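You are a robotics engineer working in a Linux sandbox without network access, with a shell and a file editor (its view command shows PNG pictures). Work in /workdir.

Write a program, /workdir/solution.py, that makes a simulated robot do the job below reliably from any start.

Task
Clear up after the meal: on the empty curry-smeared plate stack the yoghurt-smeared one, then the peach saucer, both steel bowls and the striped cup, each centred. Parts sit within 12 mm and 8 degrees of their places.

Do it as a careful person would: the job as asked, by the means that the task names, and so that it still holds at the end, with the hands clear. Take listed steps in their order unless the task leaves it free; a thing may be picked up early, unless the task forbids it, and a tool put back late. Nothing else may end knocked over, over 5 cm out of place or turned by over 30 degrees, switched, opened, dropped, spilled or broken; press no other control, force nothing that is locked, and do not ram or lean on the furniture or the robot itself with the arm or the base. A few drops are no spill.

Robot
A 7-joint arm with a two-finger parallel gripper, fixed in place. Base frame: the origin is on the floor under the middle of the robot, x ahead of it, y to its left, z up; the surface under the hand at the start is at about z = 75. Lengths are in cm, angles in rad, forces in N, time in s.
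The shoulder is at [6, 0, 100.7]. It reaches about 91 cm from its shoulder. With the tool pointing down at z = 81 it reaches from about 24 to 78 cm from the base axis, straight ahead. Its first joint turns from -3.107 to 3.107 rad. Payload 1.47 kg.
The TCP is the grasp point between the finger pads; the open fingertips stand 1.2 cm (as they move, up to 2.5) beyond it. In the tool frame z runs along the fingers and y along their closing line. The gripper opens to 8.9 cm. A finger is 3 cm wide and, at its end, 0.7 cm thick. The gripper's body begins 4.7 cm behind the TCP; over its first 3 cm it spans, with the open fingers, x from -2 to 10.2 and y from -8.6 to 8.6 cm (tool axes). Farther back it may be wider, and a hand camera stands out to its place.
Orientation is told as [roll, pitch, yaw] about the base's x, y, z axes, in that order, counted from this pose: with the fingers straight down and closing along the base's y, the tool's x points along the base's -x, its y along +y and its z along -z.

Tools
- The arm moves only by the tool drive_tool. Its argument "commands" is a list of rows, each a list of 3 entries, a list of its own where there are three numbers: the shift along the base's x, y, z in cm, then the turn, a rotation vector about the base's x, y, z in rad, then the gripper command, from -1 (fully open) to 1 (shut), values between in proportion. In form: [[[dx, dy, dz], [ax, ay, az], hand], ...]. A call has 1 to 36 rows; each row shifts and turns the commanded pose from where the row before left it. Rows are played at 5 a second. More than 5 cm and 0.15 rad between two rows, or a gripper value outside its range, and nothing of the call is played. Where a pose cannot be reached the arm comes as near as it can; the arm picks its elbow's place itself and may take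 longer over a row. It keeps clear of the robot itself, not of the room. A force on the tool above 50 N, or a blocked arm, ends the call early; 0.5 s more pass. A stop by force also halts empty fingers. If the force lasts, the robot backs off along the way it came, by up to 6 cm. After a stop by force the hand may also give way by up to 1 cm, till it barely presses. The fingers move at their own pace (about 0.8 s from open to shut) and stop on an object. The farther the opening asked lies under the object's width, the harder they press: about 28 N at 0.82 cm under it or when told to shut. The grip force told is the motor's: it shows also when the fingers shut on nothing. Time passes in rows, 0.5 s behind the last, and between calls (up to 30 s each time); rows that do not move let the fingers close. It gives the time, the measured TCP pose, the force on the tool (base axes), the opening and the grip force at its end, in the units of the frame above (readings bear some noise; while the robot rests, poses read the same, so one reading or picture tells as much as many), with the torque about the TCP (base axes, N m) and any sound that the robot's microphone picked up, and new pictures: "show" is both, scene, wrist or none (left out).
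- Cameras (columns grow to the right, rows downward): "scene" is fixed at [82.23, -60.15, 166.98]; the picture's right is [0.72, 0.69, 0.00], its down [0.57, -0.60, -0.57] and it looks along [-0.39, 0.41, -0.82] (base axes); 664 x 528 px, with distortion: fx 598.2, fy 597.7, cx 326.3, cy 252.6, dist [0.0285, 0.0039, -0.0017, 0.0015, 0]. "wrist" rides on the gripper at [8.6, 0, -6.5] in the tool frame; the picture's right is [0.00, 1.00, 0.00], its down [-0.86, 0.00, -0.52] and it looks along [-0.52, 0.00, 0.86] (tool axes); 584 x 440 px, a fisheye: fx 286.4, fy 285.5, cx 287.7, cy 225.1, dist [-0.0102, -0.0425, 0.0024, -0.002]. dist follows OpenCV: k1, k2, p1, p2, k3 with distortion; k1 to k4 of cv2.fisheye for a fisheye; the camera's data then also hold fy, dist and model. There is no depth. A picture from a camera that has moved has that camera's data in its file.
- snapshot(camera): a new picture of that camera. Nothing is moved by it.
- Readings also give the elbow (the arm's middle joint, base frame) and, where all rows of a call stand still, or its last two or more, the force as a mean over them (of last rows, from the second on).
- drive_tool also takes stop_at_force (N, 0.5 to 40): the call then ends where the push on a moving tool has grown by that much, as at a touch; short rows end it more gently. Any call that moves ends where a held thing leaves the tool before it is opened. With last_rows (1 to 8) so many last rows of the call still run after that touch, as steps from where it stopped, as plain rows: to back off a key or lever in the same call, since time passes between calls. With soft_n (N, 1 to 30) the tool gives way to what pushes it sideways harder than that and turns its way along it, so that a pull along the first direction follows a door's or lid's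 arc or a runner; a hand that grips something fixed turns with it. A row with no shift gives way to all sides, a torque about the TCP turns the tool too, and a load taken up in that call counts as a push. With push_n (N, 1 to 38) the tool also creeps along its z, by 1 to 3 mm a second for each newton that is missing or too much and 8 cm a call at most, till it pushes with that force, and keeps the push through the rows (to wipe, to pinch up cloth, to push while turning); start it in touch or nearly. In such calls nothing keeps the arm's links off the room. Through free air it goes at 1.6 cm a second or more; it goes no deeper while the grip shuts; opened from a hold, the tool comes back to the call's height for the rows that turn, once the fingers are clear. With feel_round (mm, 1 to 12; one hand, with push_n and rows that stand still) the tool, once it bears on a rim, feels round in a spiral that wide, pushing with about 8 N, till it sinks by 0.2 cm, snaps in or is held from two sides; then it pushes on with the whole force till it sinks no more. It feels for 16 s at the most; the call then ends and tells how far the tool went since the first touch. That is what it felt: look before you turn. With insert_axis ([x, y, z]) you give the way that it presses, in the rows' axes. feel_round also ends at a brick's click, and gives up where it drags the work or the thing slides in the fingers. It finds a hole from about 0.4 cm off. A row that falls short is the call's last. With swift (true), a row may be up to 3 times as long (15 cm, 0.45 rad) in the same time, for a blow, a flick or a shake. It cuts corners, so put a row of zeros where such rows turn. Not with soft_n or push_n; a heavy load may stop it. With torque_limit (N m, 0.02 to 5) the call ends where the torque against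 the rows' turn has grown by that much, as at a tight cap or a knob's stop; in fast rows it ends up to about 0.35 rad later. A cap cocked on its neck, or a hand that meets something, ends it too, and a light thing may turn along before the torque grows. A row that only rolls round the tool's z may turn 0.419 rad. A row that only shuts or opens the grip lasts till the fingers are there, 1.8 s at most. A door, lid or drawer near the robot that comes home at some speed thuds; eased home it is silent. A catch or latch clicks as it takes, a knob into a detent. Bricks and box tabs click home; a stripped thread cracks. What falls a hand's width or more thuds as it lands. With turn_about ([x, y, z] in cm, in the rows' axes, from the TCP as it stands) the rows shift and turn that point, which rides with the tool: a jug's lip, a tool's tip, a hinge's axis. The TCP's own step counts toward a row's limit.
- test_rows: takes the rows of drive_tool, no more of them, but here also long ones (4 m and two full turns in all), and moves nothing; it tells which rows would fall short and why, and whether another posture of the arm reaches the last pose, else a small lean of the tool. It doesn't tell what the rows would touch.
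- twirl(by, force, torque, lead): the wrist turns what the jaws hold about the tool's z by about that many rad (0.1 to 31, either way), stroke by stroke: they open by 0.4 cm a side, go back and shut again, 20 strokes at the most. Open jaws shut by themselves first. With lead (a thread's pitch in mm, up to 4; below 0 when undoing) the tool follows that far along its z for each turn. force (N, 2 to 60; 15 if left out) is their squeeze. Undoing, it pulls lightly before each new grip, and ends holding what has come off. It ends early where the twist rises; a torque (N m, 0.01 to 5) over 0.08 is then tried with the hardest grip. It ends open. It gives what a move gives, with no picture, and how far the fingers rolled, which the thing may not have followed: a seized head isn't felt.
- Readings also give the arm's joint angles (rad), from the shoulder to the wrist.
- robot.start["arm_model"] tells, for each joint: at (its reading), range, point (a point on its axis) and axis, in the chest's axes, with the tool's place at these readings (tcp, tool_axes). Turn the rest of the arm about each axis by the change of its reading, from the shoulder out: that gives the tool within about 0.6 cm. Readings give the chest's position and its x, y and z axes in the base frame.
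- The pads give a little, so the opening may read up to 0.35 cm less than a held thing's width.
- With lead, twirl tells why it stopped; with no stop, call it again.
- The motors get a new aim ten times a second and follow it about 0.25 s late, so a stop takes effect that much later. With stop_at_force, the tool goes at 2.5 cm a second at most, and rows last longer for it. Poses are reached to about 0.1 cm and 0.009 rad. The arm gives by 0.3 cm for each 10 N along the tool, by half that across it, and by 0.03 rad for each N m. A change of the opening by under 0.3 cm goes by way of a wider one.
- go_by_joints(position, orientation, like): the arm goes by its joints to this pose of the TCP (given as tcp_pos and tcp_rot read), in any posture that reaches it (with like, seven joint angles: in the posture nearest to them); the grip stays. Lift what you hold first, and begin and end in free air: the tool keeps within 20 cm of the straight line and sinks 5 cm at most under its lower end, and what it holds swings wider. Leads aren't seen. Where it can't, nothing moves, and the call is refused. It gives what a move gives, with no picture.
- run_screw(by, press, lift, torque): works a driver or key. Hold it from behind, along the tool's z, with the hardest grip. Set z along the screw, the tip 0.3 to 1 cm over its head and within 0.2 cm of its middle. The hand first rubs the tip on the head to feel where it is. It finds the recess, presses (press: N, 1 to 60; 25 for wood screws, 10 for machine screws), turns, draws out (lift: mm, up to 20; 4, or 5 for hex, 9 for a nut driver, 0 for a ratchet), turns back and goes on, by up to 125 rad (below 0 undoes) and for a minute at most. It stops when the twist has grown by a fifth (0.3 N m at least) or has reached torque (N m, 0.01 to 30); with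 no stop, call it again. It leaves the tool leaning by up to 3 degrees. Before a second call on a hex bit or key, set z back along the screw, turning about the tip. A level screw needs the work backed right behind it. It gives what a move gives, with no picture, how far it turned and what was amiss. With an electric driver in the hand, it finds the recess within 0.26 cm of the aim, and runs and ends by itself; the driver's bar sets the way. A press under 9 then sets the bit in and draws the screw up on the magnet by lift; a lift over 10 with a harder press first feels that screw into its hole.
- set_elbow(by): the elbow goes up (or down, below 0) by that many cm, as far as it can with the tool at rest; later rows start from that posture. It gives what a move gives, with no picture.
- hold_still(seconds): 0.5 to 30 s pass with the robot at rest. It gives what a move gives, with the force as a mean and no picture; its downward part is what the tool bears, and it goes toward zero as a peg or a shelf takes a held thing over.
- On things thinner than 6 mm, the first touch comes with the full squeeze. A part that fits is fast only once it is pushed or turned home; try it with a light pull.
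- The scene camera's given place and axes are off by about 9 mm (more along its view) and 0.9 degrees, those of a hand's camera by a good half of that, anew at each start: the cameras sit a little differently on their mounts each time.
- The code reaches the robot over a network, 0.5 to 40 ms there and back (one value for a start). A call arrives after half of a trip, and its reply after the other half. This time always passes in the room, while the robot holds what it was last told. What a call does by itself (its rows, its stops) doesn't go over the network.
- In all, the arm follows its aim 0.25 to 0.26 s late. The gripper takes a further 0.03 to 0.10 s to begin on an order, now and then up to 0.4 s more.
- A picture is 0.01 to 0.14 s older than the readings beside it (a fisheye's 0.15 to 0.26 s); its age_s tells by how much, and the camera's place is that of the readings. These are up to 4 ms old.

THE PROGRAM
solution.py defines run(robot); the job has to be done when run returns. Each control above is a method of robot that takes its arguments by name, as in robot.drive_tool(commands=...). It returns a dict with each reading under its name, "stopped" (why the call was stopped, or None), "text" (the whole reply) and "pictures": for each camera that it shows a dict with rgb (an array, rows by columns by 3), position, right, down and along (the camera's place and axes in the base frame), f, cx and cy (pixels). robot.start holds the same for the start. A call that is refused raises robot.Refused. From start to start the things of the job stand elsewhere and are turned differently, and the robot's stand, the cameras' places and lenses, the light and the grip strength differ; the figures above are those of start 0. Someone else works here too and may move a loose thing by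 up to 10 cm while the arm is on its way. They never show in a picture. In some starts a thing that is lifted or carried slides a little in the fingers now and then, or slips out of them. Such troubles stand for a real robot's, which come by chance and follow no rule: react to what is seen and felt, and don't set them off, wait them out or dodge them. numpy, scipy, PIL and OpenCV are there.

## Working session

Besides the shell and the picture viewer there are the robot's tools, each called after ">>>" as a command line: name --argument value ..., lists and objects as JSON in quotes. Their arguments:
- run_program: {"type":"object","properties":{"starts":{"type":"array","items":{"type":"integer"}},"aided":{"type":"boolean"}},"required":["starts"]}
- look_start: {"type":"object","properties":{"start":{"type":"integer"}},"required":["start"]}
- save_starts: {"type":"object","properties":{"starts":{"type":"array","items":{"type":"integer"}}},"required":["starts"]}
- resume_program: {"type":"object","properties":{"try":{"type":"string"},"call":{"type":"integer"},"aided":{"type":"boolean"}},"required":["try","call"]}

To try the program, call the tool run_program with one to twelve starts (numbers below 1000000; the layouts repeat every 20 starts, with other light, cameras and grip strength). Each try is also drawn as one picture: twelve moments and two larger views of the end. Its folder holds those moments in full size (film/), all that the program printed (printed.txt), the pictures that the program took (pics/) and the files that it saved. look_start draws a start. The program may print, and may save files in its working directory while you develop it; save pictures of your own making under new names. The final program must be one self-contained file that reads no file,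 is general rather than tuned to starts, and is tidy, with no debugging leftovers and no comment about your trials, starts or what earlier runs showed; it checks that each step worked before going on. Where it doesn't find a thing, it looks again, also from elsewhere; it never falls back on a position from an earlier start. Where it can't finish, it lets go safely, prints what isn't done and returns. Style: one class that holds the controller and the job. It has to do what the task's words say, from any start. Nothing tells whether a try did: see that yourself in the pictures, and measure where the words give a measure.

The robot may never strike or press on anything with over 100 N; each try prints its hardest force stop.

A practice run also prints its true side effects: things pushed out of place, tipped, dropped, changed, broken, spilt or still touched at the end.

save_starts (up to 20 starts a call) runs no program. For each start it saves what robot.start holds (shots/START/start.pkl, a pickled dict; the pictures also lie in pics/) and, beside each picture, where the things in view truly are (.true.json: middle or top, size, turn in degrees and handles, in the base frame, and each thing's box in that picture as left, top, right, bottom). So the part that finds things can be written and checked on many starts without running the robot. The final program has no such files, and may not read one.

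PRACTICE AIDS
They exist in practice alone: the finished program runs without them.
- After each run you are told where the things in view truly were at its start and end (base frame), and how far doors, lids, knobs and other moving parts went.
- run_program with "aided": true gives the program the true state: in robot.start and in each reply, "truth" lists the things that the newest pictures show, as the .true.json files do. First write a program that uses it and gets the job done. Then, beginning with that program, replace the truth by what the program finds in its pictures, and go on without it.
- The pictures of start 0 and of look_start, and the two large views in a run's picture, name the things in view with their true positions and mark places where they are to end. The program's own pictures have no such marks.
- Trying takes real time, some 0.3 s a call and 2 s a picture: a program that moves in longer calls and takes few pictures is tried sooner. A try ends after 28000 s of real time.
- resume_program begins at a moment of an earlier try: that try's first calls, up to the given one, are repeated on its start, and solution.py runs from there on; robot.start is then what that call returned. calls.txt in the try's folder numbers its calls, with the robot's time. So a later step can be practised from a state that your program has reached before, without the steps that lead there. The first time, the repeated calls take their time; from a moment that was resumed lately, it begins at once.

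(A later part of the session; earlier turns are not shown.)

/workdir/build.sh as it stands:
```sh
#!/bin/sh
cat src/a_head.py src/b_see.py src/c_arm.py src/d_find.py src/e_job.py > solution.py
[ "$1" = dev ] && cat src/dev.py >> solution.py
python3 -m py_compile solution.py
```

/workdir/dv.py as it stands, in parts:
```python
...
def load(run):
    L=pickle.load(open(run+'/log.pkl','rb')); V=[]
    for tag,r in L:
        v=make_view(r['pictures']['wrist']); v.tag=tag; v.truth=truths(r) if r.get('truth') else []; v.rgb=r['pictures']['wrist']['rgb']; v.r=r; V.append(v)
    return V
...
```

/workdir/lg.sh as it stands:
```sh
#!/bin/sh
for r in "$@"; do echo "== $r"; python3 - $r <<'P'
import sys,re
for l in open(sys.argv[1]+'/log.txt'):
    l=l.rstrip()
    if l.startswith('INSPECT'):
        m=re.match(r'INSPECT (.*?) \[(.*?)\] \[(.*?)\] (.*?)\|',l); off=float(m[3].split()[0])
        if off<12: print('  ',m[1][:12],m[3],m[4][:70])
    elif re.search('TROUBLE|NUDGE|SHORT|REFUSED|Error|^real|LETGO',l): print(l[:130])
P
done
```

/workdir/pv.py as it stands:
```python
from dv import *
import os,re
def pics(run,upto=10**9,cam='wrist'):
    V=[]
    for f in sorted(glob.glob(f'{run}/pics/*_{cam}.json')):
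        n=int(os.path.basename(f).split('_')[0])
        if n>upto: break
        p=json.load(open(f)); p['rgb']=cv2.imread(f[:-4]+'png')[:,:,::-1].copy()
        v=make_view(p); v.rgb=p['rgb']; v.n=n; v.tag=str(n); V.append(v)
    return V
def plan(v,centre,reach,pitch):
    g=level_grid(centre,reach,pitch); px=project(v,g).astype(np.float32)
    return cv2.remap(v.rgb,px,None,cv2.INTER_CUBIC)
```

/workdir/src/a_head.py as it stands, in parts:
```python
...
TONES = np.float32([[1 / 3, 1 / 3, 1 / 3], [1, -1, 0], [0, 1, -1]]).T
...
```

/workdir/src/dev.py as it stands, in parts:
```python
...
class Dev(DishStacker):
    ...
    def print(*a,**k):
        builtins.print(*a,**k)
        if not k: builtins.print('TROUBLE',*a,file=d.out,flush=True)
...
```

```bash
cd /workdir && sh lg.sh runs/021_start11[0-5] | grep -v LETGO
```

```text
== runs/021_start110
TROUBLE yoghurt plate: the yoghurt plate has slid in the fingers
   yoghurt plat 0.23 1.84 err [-0.04  0.21  0.11] tilt 1.8/1 
   peach saucer 0.54 1.74 err [-0.07  0.04  0.03] tilt 1.7/1 
   first steel  0.4  0.38 err [-0.18  0.13 -0.02] tilt 0.4/1 
   second steel 0.25 4.77 err [-0.08  0.07  0.12] tilt 4.8/2 
NUDGE second steel bowl [-0.04  0.15]
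   second steel 0.5  2.79 err [-0.15  0.06  0.01] tilt 2.8/1 
   striped cup 0.23 4.09 err [ 0.03 -0.02  0.13] tilt 4.1/1 handle [-32.82]/-34.0 
TROUBLE All dishes are stacked on the curry plate.
real 810.0895488262177 MB 359
== runs/021_start111
   yoghurt plat 0.17 2.02 err [-0.02  0.12  0.05] tilt 2.0/2 
   peach saucer 0.38 1.04 err [0.06 0.06 0.12] tilt 1.0/1 
   first steel  0.49 1.84 err [ 0.05  0.13 -0.15] tilt 1.8/1 
   second steel 1.08 7.51 err [0.08 0.14 0.  ] tilt 7.5/11 
NUDGE second steel bowl [ 0.38 -0.43]
   second steel 0.83 2.49 err [0.11 0.12 0.05] tilt 2.5/1 
NUDGE second steel bowl [-0.55  0.38]
   second steel 0.55 2.11 err [-0.03  0.17  0.05] tilt 2.1/1 
   striped cup 0.22 2.96 err [ 0.21 -0.08 -0.04] tilt 3.0/1 handle [-78.34]/-80.0 
TROUBLE All dishes are stacked on the curry plate.
real 739.363121509552 MB 344
== runs/021_start112
   yoghurt plat 0.2  1.35 err [ 0.14  0.1  -0.11] tilt 1.3/0 
   peach saucer 0.27 1.22 err [ 0.15 -0.01  0.05] tilt 1.2/0 
   first steel  0.45 0.29 err [0.06 0.1  0.07] tilt 0.3/0 
   second steel 0.6  9.19 err [ 0.17  0.06 -0.01] tilt 9.2/10 
NUDGE second steel bowl [-0.21  0.37]
   second steel 1.18 3.64 err [0.14 0.01 0.04] tilt 3.6/0 
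NUDGE second steel bowl [-0.33  1.04]
   second steel 0.3  2.29 err [0.12 0.03 0.02] tilt 2.3/0 
   striped cup 0.22 2.   err [-0.03 -0.06 -0.07] tilt 2.0/0 handle [-111.2]/-111.0 
TROUBLE All dishes are stacked on the curry plate.
real 1080.1940486431122 MB 343
== runs/021_start113
   yoghurt plat 0.12 0.56 err [ 0.19 -0.07 -0.04] tilt 0.6/0 
NUDGE peach saucer [3. 0.]
   peach saucer 0.33 0.11 err [ 0.2  -0.24 -0.06] tilt 0.1/0 
   first steel  0.66 0.68 err [ 0.2   0.03 -0.03] tilt 0.7/0 
   second steel 0.93 1.94 err [0.24 0.01 0.13] tilt 1.9/0 
NUDGE second steel bowl [-0.5   0.58]
   second steel 0.37 4.81 err [0.17 0.06 0.24] tilt 4.8/0 
   striped cup 0.52 0.6  err [ 0.03 -0.23 -0.19] tilt 0.6/0 handle [-81.23]/-79.0 
TROUBLE All dishes are stacked on the curry plate.
real 716.5967035293579 MB 345
== runs/021_start114
   yoghurt plat 0.19 1.56 err [-0.07 -0.02  0.07] tilt 1.6/1 
   peach saucer 0.52 0.68 err [ 0.03 -0.11  0.04] tilt 0.7/1 
   first steel  0.35 1.7  err [-0.16 -0.08  0.03] tilt 1.7/1 
   second steel 0.51 4.29 err [-0.14 -0.03  0.1 ] tilt 4.3/7 
NUDGE second steel bowl [0.32 0.19]
   second steel 0.97 2.1  err [-0.23 -0.1   0.03] tilt 2.1/1 
NUDGE second steel bowl [0.39 0.72]
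   second steel 0.47 2.36 err [-0.26 -0.06  0.03] tilt 2.4/1 
   striped cup 0.72 0.86 err [-0.04  0.01  0.02] tilt 0.9/1 handle [54.1]/55.0 
TROUBLE All dishes are stacked on the curry plate.
real 819.7679035663605 MB 366
== runs/021_start115
   yoghurt plat 0.71 6.75 err [0.13 0.07 0.08] tilt 6.8/6 
NUDGE yoghurt plate [-0.21 -0.2 ]
   yoghurt plat 0.62 2.64 err [ 0.1  -0.01  0.24] tilt 2.6/0 
   peach saucer 0.45 1.35 err [0.01 0.16 0.02] tilt 1.3/1 
   first steel  0.46 0.64 err [-0.    0.24 -0.02] tilt 0.6/1 
   second steel  0.81 11.45 err [-0.09  0.05  0.1 ] tilt 11.4/11 
NUDGE second steel bowl [ 0.1  -0.14]
   second steel 0.54 5.17 err [-0.12  0.2   0.16] tilt 5.2/1 
NUDGE second steel bowl [0.36 0.07]
   second steel 0.46 6.92 err [-0.13  0.08  0.29] tilt 6.9/0 
NUDGE second steel bowl [0.16 0.08]
   second steel 0.63 2.34 err [-0.33  0.03  0.33] tilt 2.3/0 
   striped cup 0.46 0.19 err [-0.02  0.22  0.12] tilt 0.2/1 handle [-83.82]/-87.0 
TROUBLE All dishes are stacked on the curry plate.
real 780.9558944702148 MB 351
```

>>> save_starts --starts '[200,201,202,203,204,205,206,207,208,209,210,211,212,213,214,215,216,217,218,219]'

```text
shots/200: start.pkl, pics/000_scene.true.json, pics/000_wrist.true.json
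shots/201: start.pkl, pics/000_scene.true.json, pics/000_wrist.true.json
shots/202: start.pkl, pics/000_scene.true.json, pics/000_wrist.true.json
shots/203: start.pkl, pics/000_scene.true.json, pics/000_wrist.true.json
shots/204: start.pkl, pics/000_scene.true.json, pics/000_wrist.true.json
shots/205: start.pkl, pics/000_scene.true.json, pics/000_wrist.true.json
shots/206: start.pkl, pics/000_scene.true.json, pics/000_wrist.true.json
shots/207: start.pkl, pics/000_scene.true.json, pics/000_wrist.true.json
shots/208: start.pkl, pics/000_scene.true.json, pics/000_wrist.true.json
shots/209: start.pkl, pics/000_scene.true.json, pics/000_wrist.true.json
shots/210: start.pkl, pics/000_scene.true.json, pics/000_wrist.true.json
shots/211: start.pkl, pics/000_scene.true.json, pics/000_wrist.true.json
shots/212: start.pkl, pics/000_scene.true.json, pics/000_wrist.true.json
shots/213: start.pkl, pics/000_scene.true.json, pics/000_wrist.true.json
shots/214: start.pkl, pics/000_scene.true.json, pics/000_wrist.true.json
shots/215: start.pkl, pics/000_scene.true.json, pics/000_wrist.true.json
shots/216: start.pkl, pics/000_scene.true.json, pics/000_wrist.true.json
shots/217: start.pkl, pics/000_scene.true.json, pics/000_wrist.true.json
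shots/218: start.pkl, pics/000_scene.true.json, pics/000_wrist.true.json
shots/219: start.pkl, pics/000_scene.true.json, pics/000_wrist.true.json
```

>>> save_starts --starts '[220,221,222,223,224,225,226,227,228,229,230,231,232,233,234,235,236,237,238,239]'

```text
start 220: the simulator could not run this start; take another
shots/221: start.pkl, pics/000_scene.true.json, pics/000_wrist.true.json
shots/222: start.pkl, pics/000_scene.true.json, pics/000_wrist.true.json
shots/223: start.pkl, pics/000_scene.true.json, pics/000_wrist.true.json
shots/224: start.pkl, pics/000_scene.true.json, pics/000_wrist.true.json
shots/225: start.pkl, pics/000_scene.true.json, pics/000_wrist.true.json
shots/226: start.pkl, pics/000_scene.true.json, pics/000_wrist.true.json
shots/227: start.pkl, pics/000_scene.true.json, pics/000_wrist.true.json
shots/228: start.pkl, pics/000_scene.true.json, pics/000_wrist.true.json
shots/229: start.pkl, pics/000_scene.true.json, pics/000_wrist.true.json
shots/230: start.pkl, pics/000_scene.true.json, pics/000_wrist.true.json
shots/231: start.pkl, pics/000_scene.true.json, pics/000_wrist.true.json
shots/232: start.pkl, pics/000_scene.true.json, pics/000_wrist.true.json
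shots/233: start.pkl, pics/000_scene.true.json, pics/000_wrist.true.json
shots/234: start.pkl, pics/000_scene.true.json, pics/000_wrist.true.json
shots/235: start.pkl, pics/000_scene.true.json, pics/000_wrist.true.json
shots/236: start.pkl, pics/000_scene.true.json, pics/000_wrist.true.json
shots/237: start.pkl, pics/000_scene.true.json, pics/000_wrist.true.json
shots/238: start.pkl, pics/000_scene.true.json, pics/000_wrist.true.json
shots/239: start.pkl, pics/000_scene.true.json, pics/000_wrist.true.json
```

>>> save_starts --starts '[240,241,242,243,244,245,246,247,248,249,250,251,252,253,254,255,256,257,258,259]'

```text
shots/240: start.pkl, pics/000_scene.true.json, pics/000_wrist.true.json
shots/241: start.pkl, pics/000_scene.true.json, pics/000_wrist.true.json
shots/242: start.pkl, pics/000_scene.true.json, pics/000_wrist.true.json
shots/243: start.pkl, pics/000_scene.true.json, pics/000_wrist.true.json
shots/244: start.pkl, pics/000_scene.true.json, pics/000_wrist.true.json
shots/245: start.pkl, pics/000_scene.true.json, pics/000_wrist.true.json
shots/246: start.pkl, pics/000_scene.true.json, pics/000_wrist.true.json
shots/247: start.pkl, pics/000_scene.true.json, pics/000_wrist.true.json
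shots/248: start.pkl, pics/000_scene.true.json, pics/000_wrist.true.json
shots/249: start.pkl, pics/000_scene.true.json, pics/000_wrist.true.json
shots/250: start.pkl, pics/000_scene.true.json, pics/000_wrist.true.json
shots/251: start.pkl, pics/000_scene.true.json, pics/000_wrist.true.json
shots/252: start.pkl, pics/000_scene.true.json, pics/000_wrist.true.json
shots/253: start.pkl, pics/000_scene.true.json, pics/000_wrist.true.json
shots/254: start.pkl, pics/000_scene.true.json, pics/000_wrist.true.json
shots/255: start.pkl, pics/000_scene.true.json, pics/000_wrist.true.json
shots/256: start.pkl, pics/000_scene.true.json, pics/000_wrist.true.json
shots/257: start.pkl, pics/000_scene.true.json, pics/000_wrist.true.json
shots/258: start.pkl, pics/000_scene.true.json, pics/000_wrist.true.json
shots/259: start.pkl, pics/000_scene.true.json, pics/000_wrist.true.json
```

>>> save_starts --starts '[260,261,262,263,264,265,266,267,268,269,270,271,272,273,274,275,276,277,278,279]'

```text
shots/260: start.pkl, pics/000_scene.true.json, pics/000_wrist.true.json
shots/261: start.pkl, pics/000_scene.true.json, pics/000_wrist.true.json
shots/262: start.pkl, pics/000_scene.true.json, pics/000_wrist.true.json
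shots/263: start.pkl, pics/000_scene.true.json, pics/000_wrist.true.json
shots/264: start.pkl, pics/000_scene.true.json, pics/000_wrist.true.json
shots/265: start.pkl, pics/000_scene.true.json, pics/000_wrist.true.json
shots/266: start.pkl, pics/000_scene.true.json, pics/000_wrist.true.json
shots/267: start.pkl, pics/000_scene.true.json, pics/000_wrist.true.json
shots/268: start.pkl, pics/000_scene.true.json, pics/000_wrist.true.json
shots/269: start.pkl, pics/000_scene.true.json, pics/000_wrist.true.json
shots/270: start.pkl, pics/000_scene.true.json, pics/000_wrist.true.json
shots/271: start.pkl, pics/000_scene.true.json, pics/000_wrist.true.json
shots/272: start.pkl, pics/000_scene.true.json, pics/000_wrist.true.json
shots/273: start.pkl, pics/000_scene.true.json, pics/000_wrist.true.json
shots/274: start.pkl, pics/000_scene.true.json, pics/000_wrist.true.json
shots/275: start.pkl, pics/000_scene.true.json, pics/000_wrist.true.json
shots/276: start.pkl, pics/000_scene.true.json, pics/000_wrist.true.json
shots/277: start.pkl, pics/000_scene.true.json, pics/000_wrist.true.json
shots/278: start.pkl, pics/000_scene.true.json, pics/000_wrist.true.json
shots/279: start.pkl, pics/000_scene.true.json, pics/000_wrist.true.json
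```

```bash
cd /workdir && cat > u7.py <<'E'
from pv import *
def stats(rgb):
    h,w=rgb.shape[:2]; y,x=np.mgrid[:h,:w]; m=np.hypot(x-w/2,y-h/2)<200
    f=rgb.astype(np.float32); g=f.mean(2); lo,hi=np.percentile(g[m],[70,95]); s=m&(g>lo)&(g<hi)
    wh=np.log(f[s]+12).mean(0)@TONES
    hp=g-cv2.GaussianBlur(g,(0,0),1.); b2=cv2.GaussianBlur(g,(0,0),1.)-cv2.GaussianBlur(g,(0,0),2.5)
    noise=np.median(abs(hp[s])); sharp=np.percentile(abs(hp[m]),99)/np.percentile(abs(b2[m]),99)
    return [np.exp(wh[0])-12,wh[1]*100,wh[2]*100,noise,sharp,100*(f.max(2)[m]>252).mean()]
A={int(f.split('/')[1]):stats(pickle.load(open(f,'rb'))['pictures']['wrist']['rgb']) for f in glob.glob('shots/*/start.pkl') if int(f.split('/')[1])>=200}
R={int(r.split('start')[1]):stats(cv2.imread(r+'/pics/000_wrist.png')[:,:,::-1]) for r in glob.glob('runs/0*') if int(r[5:8])>=12}
for i,n in enumerate('white rg gb noise sharp clip'.split()):
    for D in (R,A):
        s=sorted(D,key=lambda k:D[k][i]); print(n,' '.join(f'{k}:{D[k][i]:.2f}' for k in s[:4]),'...',' '.join(f'{k}:{D[k][i]:.2f}' for k in s[-4:]))
print(R[104])
E
python3 u7.py
```

```text
white 111:124.82 110:129.56 114:130.45 30:130.63 ... 32:180.49 112:183.32 104:190.54 57:199.87
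white 222:122.14 235:122.27 258:123.17 250:124.47 ... 213:185.58 279:188.94 251:198.00 253:201.26
rg 107:-9.23 22:-2.75 57:-2.45 51:-2.20 ... 49:7.27 102:7.69 101:8.32 42:10.99
rg 269:-6.48 224:-5.06 213:-3.51 243:-3.24 ... 259:9.42 244:9.46 275:10.90 203:14.49
gb 58:-0.38 108:-0.38 107:-0.28 114:0.05 ... 42:8.73 23:8.97 44:10.78 53:12.46
gb 252:-3.73 229:-0.63 245:-0.30 273:0.06 ... 228:10.77 249:10.82 259:11.08 214:12.10
noise 110:0.48 36:0.49 106:0.49 44:0.49 ... 113:0.67 57:0.69 104:0.77 53:0.78
noise 272:0.45 232:0.47 261:0.47 217:0.49 ... 255:0.73 210:0.77 271:0.79 269:0.83
sharp 22:0.47 42:0.49 102:0.49 51:0.50 ... 30:0.81 107:0.82 0:0.87 21:0.96
sharp 217:0.48 231:0.48 240:0.49 268:0.49 ... 278:0.98 210:0.98 270:0.99 269:1.00
clip 55:0.00 100:0.00 23:0.00 30:0.00 ... 22:0.22 104:0.37 57:0.79 109:0.98
clip 248:0.00 243:0.00 233:0.00 231:0.00 ... 241:0.33 230:0.33 253:0.43 251:1.07
[np.float32(190.53845), np.float32(2.3818016), np.float32(6.773329), np.float32(0.7716217), np.float32(0.75907975), np.float64(0.3654196753417351)]
```

```bash
cd /workdir && sh build.sh dev && grep -n '^FAKE' solution.py && ls runs | tail -3
```

```text
1453:FAKE=()
021_start113
021_start114
021_start115
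```

>>> run_program --starts '[222,251,203,214,252,269]' --aided true

```text
start 222: the program ran to its end; ended at 384 s after 221 calls; force stops 0; side effects: none; picture: runs/026_start222/film.png
truly, at the start (base frame, cm): curry plate middle [29.6, 38.3, 76.4], turned -50.0 degrees; yoghurt plate middle [29.6, 19.5, 76.4], turned -15.0 degrees; peach saucer middle [42.8, 50.8, 76.1], turned -91.0 degrees; steel bowl middle [28.8, -24.9, 76.5], turned -78.0 degrees; steel bowl middle [63.1, -3.8, 76.5], turned -106.0 degrees; striped cup middle [26.6, 2.7, 78.4], turned -85.0 degrees; jug lid middle [48.2, 29.7, 97.0], turned 29.0 degrees; water jug middle [45.9, 28.5, 85.9], turned 29.0 degrees; jug lid middle [55.1, 13.0, 99.7], turned 2.0 degrees; water jug middle [52.9, 12.9, 86.9], turned 2.0 degrees; chicken scrap middle [65.1, 44.1, 76.7], turned -70.0 degrees; chicken scrap middle [63.0, 46.8, 76.5], turned -117.0 degrees; potato piece middle [72.7, 25.3, 77.7], turned -128.0 degrees; chicken bone middle [64.5, 46.1, 76.6], turned -142.0 degrees; food tub middle [74.9, 25.5, 78.8], turned -52.0 degrees; bread plate middle [67.5, 44.5, 76.4], turned -80.0 degrees
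truly, at the end (base frame, cm): curry plate middle [29.6, 38.3, 76.4], turned -50.0 degrees; yoghurt plate middle [29.7, 38.1, 77.1], turned -18.0 degrees; peach saucer middle [29.7, 38.6, 77.3], turned -90.0 degrees; steel bowl middle [29.8, 38.1, 78.8], turned -15.0 degrees; steel bowl middle [29.8, 38.1, 78.2], turned 143.0 degrees; striped cup middle [30.4, 37.6, 81.2], turned -52.0 degrees; jug lid middle [48.2, 29.7, 97.0], turned 29.0 degrees; water jug middle [45.9, 28.5, 85.9], turned 29.0 degrees; holder cap middle [25.5, 51.6, 76.4], turned -49.0 degrees; toothpick holder middle [27.9, 53.9, 76.4], turned -46.0 degrees; jug lid middle [55.1, 13.0, 99.7], turned 2.0 degrees; pizza box inner wall middle [37.5, 63.1, 75.1], turned to -0.0 degrees (shut 90.0, open 0.0); water jug middle [52.9, 12.9, 86.9], turned 2.0 degrees; pizza box wall top middle [37.5, 66.0, 75.1], turned to -0.0 degrees (shut 90.0, open 0.0); chicken scrap middle [63.0, 46.8, 76.5], turned -117.0 degrees; pizza box front wall middle [37.5, 69.0, 75.1], turned to -0.0 degrees (shut 90.0, open 0.0)
truly, parts that move: pizza box inner wall turns from 90 (shut) to 0 (open) degrees: -0 at the start, -0 to -0 on the way, -0 at the end; pizza box wall top turns from 90 (shut) to 0 (open) degrees: -0 at the start, -0 to -0 on the way, -0 at the end; pizza box left front ear turns from 90 (shut) to 0 (open) degrees: -0 at the start, -0 to -0 on the way, -0 at the end; pizza box front wall turns from 90 (shut) to 0 (open) degrees: -0 at the start, -0 to -0 on the way, -0 at the end; pizza box right front ear turns from 90 (shut) to 0 (open) degrees: -0 at the start, -0 to -0 on the way, -0 at the end; pizza box left side turns from 90 (shut) to 0 (open) degrees: 0 at the start, 0 to 0 on the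 way, 0 at the end
All dishes are stacked on the curry plate.

start 251: the program ran to its end; ended at 351 s after 209 calls; force stops 0; side effects: none; picture: runs/026_start251/film.png
truly, at the start (base frame, cm): curry plate middle [58.6, 2.6, 76.4], turned -95.0 degrees; yoghurt plate middle [45.4, -10.6, 76.4], turned -60.0 degrees; peach saucer middle [79.6, 0.5, 76.1], turned -126.0 degrees; steel bowl middle [14.6, -39.9, 76.5], turned -134.0 degrees; steel bowl middle [49.6, -48.7, 76.5], turned -135.0 degrees; striped cup middle [32.5, -21.8, 78.4], turned -125.0 degrees; newspaper sheet middle [31.3, -39.9, 75.1], its own corners [[40.3, -30.6, 75.1], [23.9, -29.2, 75.2], [22.2, -49.1, 75.0], [38.6, -50.5, 75.3]], 100% lying open; paper scrap middle [30.3, -29.9, 75.1], its own corners [[32.8, -27.7, 75.0], [27.4, -28.1, 75.0], [27.7, -32.1, 75.0], [33.2, -31.7, 75.0]], 100% lying open; plastic wrapper middle [20.2, -48.5, 75.2], its own corners [[22.9, -41.4, 75.5], [13.3, -51.4, 75.2], [17.5, -55.5, 75.0], [27.2, -45.5, 75.2]], 100% lying open; jug lid middle [58.8, -33.3, 99.7], turned -43.0 degrees; bread cloth middle [28.5, -57.6, 76.1], its own corners [[34.6, -54.0, 75.2], [27.6, -48.5, 75.6], [25.0, -64.7, 70.5], [37.2, -56.7, 75.8]], 31% lying open; water jug middle [57.1, -31.8, 86.9], turned -43.0 degrees; bread bowl middle [42.8, -66.1, 77.3], turned -135.0 degrees; jug lid middle [65.8, -16.6, 97.0], turned -17.0 degrees; water jug middle [63.4, -15.8, 85.9], turned -17.0 degrees
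truly, at the end (base frame, cm): curry plate middle [58.7, 2.5, 76.4], turned -95.0 degrees; yoghurt plate middle [58.7, 2.4, 77.1], turned -59.0 degrees; peach saucer middle [58.7, 2.9, 77.2], turned -127.0 degrees; steel bowl middle [59.0, 2.3, 79.0], turned -78.0 degrees; steel bowl middle [59.0, 2.2, 78.2], turned 72.0 degrees; striped cup middle [58.8, 1.1, 81.3], turned -94.0 degrees; jug lid middle [65.8, -16.6, 97.0], turned -17.0 degrees; water jug middle [63.4, -15.8, 85.9], turned -17.0 degrees; holder cap middle [65.1, 15.0, 76.4], turned -94.0 degrees; toothpick holder middle [68.4, 14.9, 76.4], turned -91.0 degrees; jug lid middle [58.8, -33.3, 99.7], turned -43.0 degrees; water jug middle [57.1, -31.8, 86.9], turned -43.0 degrees; pizza box inner wall middle [81.7, 14.6, 75.1], turned to -0.0 degrees (shut 90.0, open 0.0); pizza box wall top middle [83.8, 16.6, 75.1], turned to -0.0 degrees (shut 90.0, open 0.0); pizza box left front ear middle [77.6, 27.2, 75.1], turned to -0.0 degrees (shut 90.0, open 0.0); pizza box front wall middle [85.9, 18.8, 75.1], turned to -0.0 degrees (shut 90.0, open 0.0)
truly, parts that move: pizza box inner wall turns from 90 (shut) to 0 (open) degrees: -0 at the start, -0 to -0 on the way, -0 at the end; pizza box left front ear turns from 90 (shut) to 0 (open) degrees: -0 at the start, -0 to -0 on the way, -0 at the end; pizza box wall top turns from 90 (shut) to 0 (open) degrees: -0 at the start, -0 to -0 on the way, -0 at the end; pizza box front wall turns from 90 (shut) to 0 (open) degrees: -0 at the start, -0 to -0 on the way, -0 at the end; pizza box right front ear turns from 90 (shut) to 0 (open) degrees: -0 at the start, -0 to -0 on the way, -0 at the end
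All dishes are stacked on the curry plate.

start 203: the program ran to its end; ended at 400 s after 230 calls; force stops 0; side effects: none; picture: runs/026_start203/film.png
truly, at the start (base frame, cm): curry plate middle [29.6, 33.3, 76.4], turned -50.0 degrees; yoghurt plate middle [29.6, 14.5, 76.4], turned -15.0 degrees; peach saucer middle [41.8, 45.9, 76.1], turned -81.0 degrees; steel bowl middle [28.3, -28.7, 76.5], turned -86.0 degrees; steel bowl middle [58.4, -8.4, 76.5], turned -84.0 degrees; striped cup middle [28.4, -2.4, 78.4], turned -80.0 degrees; jug lid middle [55.1, 8.0, 99.7], turned 2.0 degrees; jug lid middle [48.2, 24.8, 97.0], turned 28.0 degrees; water jug middle [52.9, 7.9, 86.9], turned 2.0 degrees; water jug middle [46.0, 23.6, 85.9], turned 28.0 degrees; paper scrap middle [32.5, -9.7, 75.1], its own corners [[32.8, -6.3, 75.0], [29.2, -10.5, 75.0], [32.3, -13.1, 75.0], [35.8, -8.9, 75.0]], 100% lying open; newspaper sheet middle [40.3, -16.1, 75.1], its own corners [[40.1, -3.2, 75.1], [27.6, -13.8, 75.2], [40.5, -29.0, 75.0], [53.0, -18.4, 75.3]], 100% lying open; potato piece middle [72.7, 20.3, 77.7], turned -128.0 degrees; food tub middle [74.9, 20.5, 78.8], turned -52.0 degrees; chicken piece middle [75.8, 22.2, 77.7], turned -50.0 degrees; underplate middle [75.2, 20.9, 76.4], turned -70.0 degrees
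truly, at the end (base frame, cm): curry plate middle [29.7, 33.3, 76.4], turned -50.0 degrees; yoghurt plate middle [29.7, 33.2, 77.1], turned -13.0 degrees; peach saucer middle [29.5, 33.7, 77.2], turned -80.0 degrees; steel bowl middle [29.8, 33.2, 78.8], turned -47.0 degrees; steel bowl middle [29.8, 33.2, 78.2], turned 111.0 degrees; striped cup middle [30.2, 33.8, 81.1], turned 84.0 degrees; jug lid middle [48.2, 24.8, 97.0], turned 28.0 degrees; holder cap middle [25.5, 46.6, 76.4], turned -49.0 degrees; toothpick holder middle [27.9, 48.9, 76.4], turned -46.0 degrees; water jug middle [46.0, 23.6, 85.9], turned 28.0 degrees; pizza box inner wall middle [37.5, 58.1, 75.1], turned to -0.0 degrees (shut 90.0, open 0.0); pizza box wall top middle [37.5, 61.0, 75.1], turned to -0.0 degrees (shut 90.0, open 0.0); pizza box left front ear middle [25.7, 64.1, 75.1], turned to -0.0 degrees (shut 90.0, open 0.0); pizza box front wall middle [37.5, 64.0, 75.1], turned to -0.0 degrees (shut 90.0, open 0.0); jug lid middle [55.1, 8.0, 99.7], turned 2.0 degrees; water jug middle [52.9, 7.9, 86.9], turned 2.0 degrees
truly, parts that move: pizza box inner wall turns from 90 (shut) to 0 (open) degrees: -0 at the start, -0 to -0 on the way, -0 at the end; pizza box wall top turns from 90 (shut) to 0 (open) degrees: -0 at the start, -0 to -0 on the way, -0 at the end; pizza box left front ear turns from 90 (shut) to 0 (open) degrees: -0 at the start, -0 to -0 on the way, -0 at the end; pizza box front wall turns from 90 (shut) to 0 (open) degrees: -0 at the start, -0 to -0 on the way, -0 at the end; pizza box right front ear turns from 90 (shut) to 0 (open) degrees: -0 at the start, -0 to -0 on the way, -0 at the end; pizza box left side turns from 90 (shut) to 0 (open) degrees: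 0 at the start, 0 to 0 on the way, 0 at the end
All dishes are stacked on the curry plate.

start 214: the program ran to its end; ended at 367 s after 214 calls; force stops 0; side effects: none; picture: runs/026_start214/film.png
truly, at the start (base frame, cm): curry plate middle [29.6, 33.3, 76.4], turned -50.0 degrees; yoghurt plate middle [29.6, 14.5, 76.4], turned -15.0 degrees; peach saucer middle [44.0, 45.7, 76.1], turned -83.0 degrees; steel bowl middle [28.4, -30.0, 76.5], turned -78.0 degrees; steel bowl middle [59.1, -8.1, 76.5], turned -98.0 degrees; striped cup middle [28.4, -2.4, 78.4], turned -80.0 degrees; jug lid middle [48.2, 24.8, 97.0], turned 28.0 degrees; water jug middle [46.0, 23.6, 85.9], turned 28.0 degrees; jug lid middle [55.1, 8.0, 99.7], turned 2.0 degrees; water jug middle [52.9, 7.9, 86.9], turned 2.0 degrees; chicken scrap middle [63.0, 41.8, 76.5], turned -117.0 degrees; chicken scrap middle [65.1, 39.1, 76.7], turned -70.0 degrees; chicken bone middle [64.5, 41.1, 76.6], turned -142.0 degrees; chicken scrap middle [67.2, 40.5, 76.5], turned -105.0 degrees; bread plate middle [67.5, 39.5, 76.4], turned -80.0 degrees; flatbread piece middle [66.5, 40.8, 75.8]
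truly, at the end (base frame, cm): curry plate middle [29.6, 33.3, 76.4], turned -50.0 degrees; yoghurt plate middle [29.7, 33.2, 77.1], turned -14.0 degrees; peach saucer middle [29.5, 33.6, 77.3], turned -100.0 degrees; steel bowl middle [29.6, 33.0, 78.8], turned -38.0 degrees; steel bowl middle [29.6, 33.0, 78.2], turned 97.0 degrees; striped cup middle [29.9, 33.9, 81.1], turned 84.0 degrees; jug lid middle [48.2, 24.8, 97.0], turned 28.0 degrees; holder cap middle [25.5, 46.6, 76.4], turned -49.0 degrees; toothpick holder middle [27.9, 48.9, 76.4], turned -46.0 degrees; water jug middle [46.0, 23.6, 85.9], turned 28.0 degrees; pizza box inner wall middle [37.5, 58.1, 75.1], turned to -0.0 degrees (shut 90.0, open 0.0); pizza box wall top middle [37.5, 61.0, 75.1], turned to -0.0 degrees (shut 90.0, open 0.0); pizza box left front ear middle [25.7, 64.1, 75.1], turned to -0.0 degrees (shut 90.0, open 0.0); pizza box front wall middle [37.5, 64.0, 75.1], turned to -0.0 degrees (shut 90.0, open 0.0); jug lid middle [55.1, 8.0, 99.7], turned 2.0 degrees; water jug middle [52.9, 7.9, 86.9], turned 2.0 degrees
truly, parts that move: pizza box inner wall turns from 90 (shut) to 0 (open) degrees: -0 at the start, -0 to -0 on the way, -0 at the end; pizza box wall top turns from 90 (shut) to 0 (open) degrees: -0 at the start, -0 to -0 on the way, -0 at the end; pizza box left front ear turns from 90 (shut) to 0 (open) degrees: -0 at the start, -0 to -0 on the way, -0 at the end; pizza box front wall turns from 90 (shut) to 0 (open) degrees: -0 at the start, -0 to -0 on the way, -0 at the end; pizza box right front ear turns from 90 (shut) to 0 (open) degrees: -0 at the start, -0 to -0 on the way, -0 at the end; pizza box right side turns from 90 (shut) to 0 (open) degrees: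 0 at the start, 0 to 0 on the way, 0 at the end
peach saucer: the peach saucer has been moved
All dishes are stacked on the curry plate.

start 252: the program ran to its end; ended at 560 s after 334 calls; force stops 0; side effects: none; picture: runs/026_start252/film.png
truly, at the start (base frame, cm): curry plate middle [55.1, -0.9, 76.4], turned -95.0 degrees; yoghurt plate middle [41.8, -14.2, 76.4], turned -60.0 degrees; peach saucer middle [76.4, -4.2, 76.1], turned -140.0 degrees; steel bowl middle [9.8, -44.0, 76.5], turned -143.0 degrees; steel bowl middle [48.2, -53.6, 76.5], turned -26.0 degrees; striped cup middle [28.1, -24.5, 78.4], turned -127.0 degrees; jug lid middle [55.2, -36.8, 99.7], turned -43.0 degrees; paper scrap middle [26.7, -33.4, 75.1], its own corners [[29.3, -31.2, 75.0], [23.8, -31.7, 75.0], [24.2, -35.7, 75.0], [29.6, -35.2, 75.0]], 100% lying open; water jug middle [53.6, -35.3, 86.9], turned -43.0 degrees; newspaper sheet middle [27.7, -43.4, 75.1], its own corners [[36.8, -34.1, 75.1], [20.4, -32.8, 75.2], [18.7, -52.7, 75.0], [35.1, -54.1, 75.3]], 100% lying open; jug lid middle [62.2, -20.1, 97.0], turned -17.0 degrees; water jug middle [59.8, -19.4, 85.9], turned -17.0 degrees; plastic wrapper middle [16.7, -52.0, 75.2], its own corners [[19.4, -44.9, 75.5], [9.7, -55.0, 75.2], [14.0, -59.1, 75.0], [23.7, -49.1, 75.2]], 100% lying open; bread cloth middle [25.0, -61.1, 76.1], its own corners [[31.1, -57.5, 75.2], [24.0, -52.0, 75.6], [21.5, -68.3, 70.5], [33.6, -60.3, 75.8]], 31% lying open
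truly, at the end (base frame, cm): curry plate middle [55.1, -1.0, 76.4], turned -95.0 degrees; yoghurt plate middle [55.1, -1.0, 76.9], turned -73.0 degrees; peach saucer middle [55.2, -0.7, 77.1], turned -136.0 degrees; steel bowl middle [55.4, -1.0, 78.7], turned -89.0 degrees; steel bowl middle [55.4, -1.0, 78.0], turned 155.0 degrees; striped cup middle [55.2, -1.5, 81.0], turned -112.0 degrees; jug lid middle [62.2, -20.1, 97.0], turned -17.0 degrees; water jug middle [59.8, -19.4, 85.9], turned -17.0 degrees; holder cap middle [61.5, 11.4, 76.4], turned -94.0 degrees; toothpick holder middle [64.9, 11.4, 76.4], turned -91.0 degrees; jug lid middle [55.2, -36.8, 99.7], turned -43.0 degrees; pizza box inner wall middle [78.2, 11.0, 75.1], turned to -0.0 degrees (shut 90.0, open 0.0); water jug middle [53.6, -35.3, 86.9], turned -43.0 degrees; pizza box wall top middle [80.3, 13.1, 75.1], turned to -0.0 degrees (shut 90.0, open 0.0); pizza box front wall middle [82.4, 15.2, 75.1], turned to -0.0 degrees (shut 90.0, open 0.0); pizza box left front ear middle [74.1, 23.6, 75.1], turned to -0.0 degrees (shut 90.0, open 0.0)
truly, parts that move: pizza box left front ear turns from 90 (shut) to 0 (open) degrees: -0 at the start, -0 to -0 on the way, -0 at the end; pizza box inner wall turns from 90 (shut) to 0 (open) degrees: -0 at the start, -0 to -0 on the way, -0 at the end; pizza box wall top turns from 90 (shut) to 0 (open) degrees: -0 at the start, -0 to -0 on the way, -0 at the end; pizza box front wall turns from 90 (shut) to 0 (open) degrees: -0 at the start, -0 to -0 on the way, -0 at the end; pizza box right front ear turns from 90 (shut) to 0 (open) degrees: -0 at the start, -0 to -0 on the way, -0 at the end; pizza box left side turns from 90 (shut) to 0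 (open) degrees: 0 at the start, 0 to 0 on the way, 0 at the end
peach saucer: the peach saucer has been moved
striped cup: the striped cup didn't meet the stack at its height
striped cup: the striped cup has been moved
striped cup: the striped cup has been moved
striped cup: the striped cup has been moved
All dishes are stacked on the curry plate.

start 269: the program ran to its end; ended at 346 s after 203 calls; force stops 0; side effects: none; picture: runs/026_start269/film.png
truly, at the start (base frame, cm): curry plate middle [29.6, 38.3, 76.4], turned -50.0 degrees; yoghurt plate middle [29.6, 19.5, 76.4], turned -15.0 degrees; peach saucer middle [46.9, 51.1, 76.1], turned -90.0 degrees; steel bowl middle [27.5, -22.8, 76.5], turned -80.0 degrees; steel bowl middle [61.4, -2.7, 76.5], turned -92.0 degrees; striped cup middle [28.4, 2.6, 78.4], turned -80.0 degrees; jug lid middle [48.2, 29.8, 97.0], turned 28.0 degrees; water jug middle [46.0, 28.6, 85.9], turned 28.0 degrees; jug lid middle [55.1, 13.0, 99.7], turned 2.0 degrees; holder cap middle [25.5, 51.6, 76.4], turned -49.0 degrees; toothpick holder middle [27.9, 53.9, 76.4], turned -46.0 degrees; water jug middle [52.9, 12.9, 86.9], turned 2.0 degrees
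truly, at the end (base frame, cm): curry plate middle [29.8, 38.1, 76.4], turned -50.0 degrees; yoghurt plate middle [29.7, 38.1, 77.1], turned -14.0 degrees; peach saucer middle [29.4, 38.2, 77.3], turned -102.0 degrees; steel bowl middle [29.9, 38.0, 78.8], turned -35.0 degrees; steel bowl middle [29.9, 38.0, 78.2], turned 100.0 degrees; striped cup middle [31.0, 37.3, 81.1], turned -35.0 degrees; jug lid middle [48.2, 29.8, 97.0], turned 28.0 degrees; water jug middle [46.0, 28.6, 85.9], turned 28.0 degrees; holder cap middle [25.5, 51.6, 76.4], turned -49.0 degrees; toothpick holder middle [27.9, 53.9, 76.4], turned -46.0 degrees; jug lid middle [55.1, 13.0, 99.7], turned 2.0 degrees; water jug middle [52.9, 12.9, 86.9], turned 2.0 degrees; pizza box inner wall middle [37.5, 63.1, 75.1], turned to -0.0 degrees (shut 90.0, open 0.0); pizza box wall top middle [37.5, 66.0, 75.1], turned to -0.0 degrees (shut 90.0, open 0.0); chicken scrap middle [63.0, 46.8, 76.5], turned -117.0 degrees; pizza box left front ear middle [25.7, 69.1, 75.1], turned to -0.0 degrees (shut 90.0, open 0.0)
truly, parts that move: pizza box inner wall turns from 90 (shut) to 0 (open) degrees: -0 at the start, -0 to -0 on the way, -0 at the end; pizza box wall top turns from 90 (shut) to 0 (open) degrees: -0 at the start, -0 to -0 on the way, -0 at the end; pizza box left front ear turns from 90 (shut) to 0 (open) degrees: -0 at the start, -0 to -0 on the way, -0 at the end; pizza box front wall turns from 90 (shut) to 0 (open) degrees: -0 at the start, -0 to -0 on the way, -0 at the end; pizza box right front ear turns from 90 (shut) to 0 (open) degrees: -0 at the start, -0 to -0 on the way, -0 at the end; pizza box left side turns from 90 (shut) to 0 (open) degrees: 0 at the start, 0 to 0 on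 the way, 0 at the end
All dishes are stacked on the curry plate.
```

```bash
cd /workdir && sh lg.sh runs/022_start* | grep -v LETGO
```

```text
== runs/022_start*Traceback (most recent call last):
  File "<stdin>", line 2, in <module>
FileNotFoundError: [Errno 2] No such file or directory: 'runs/022_start*/log.txt'
```

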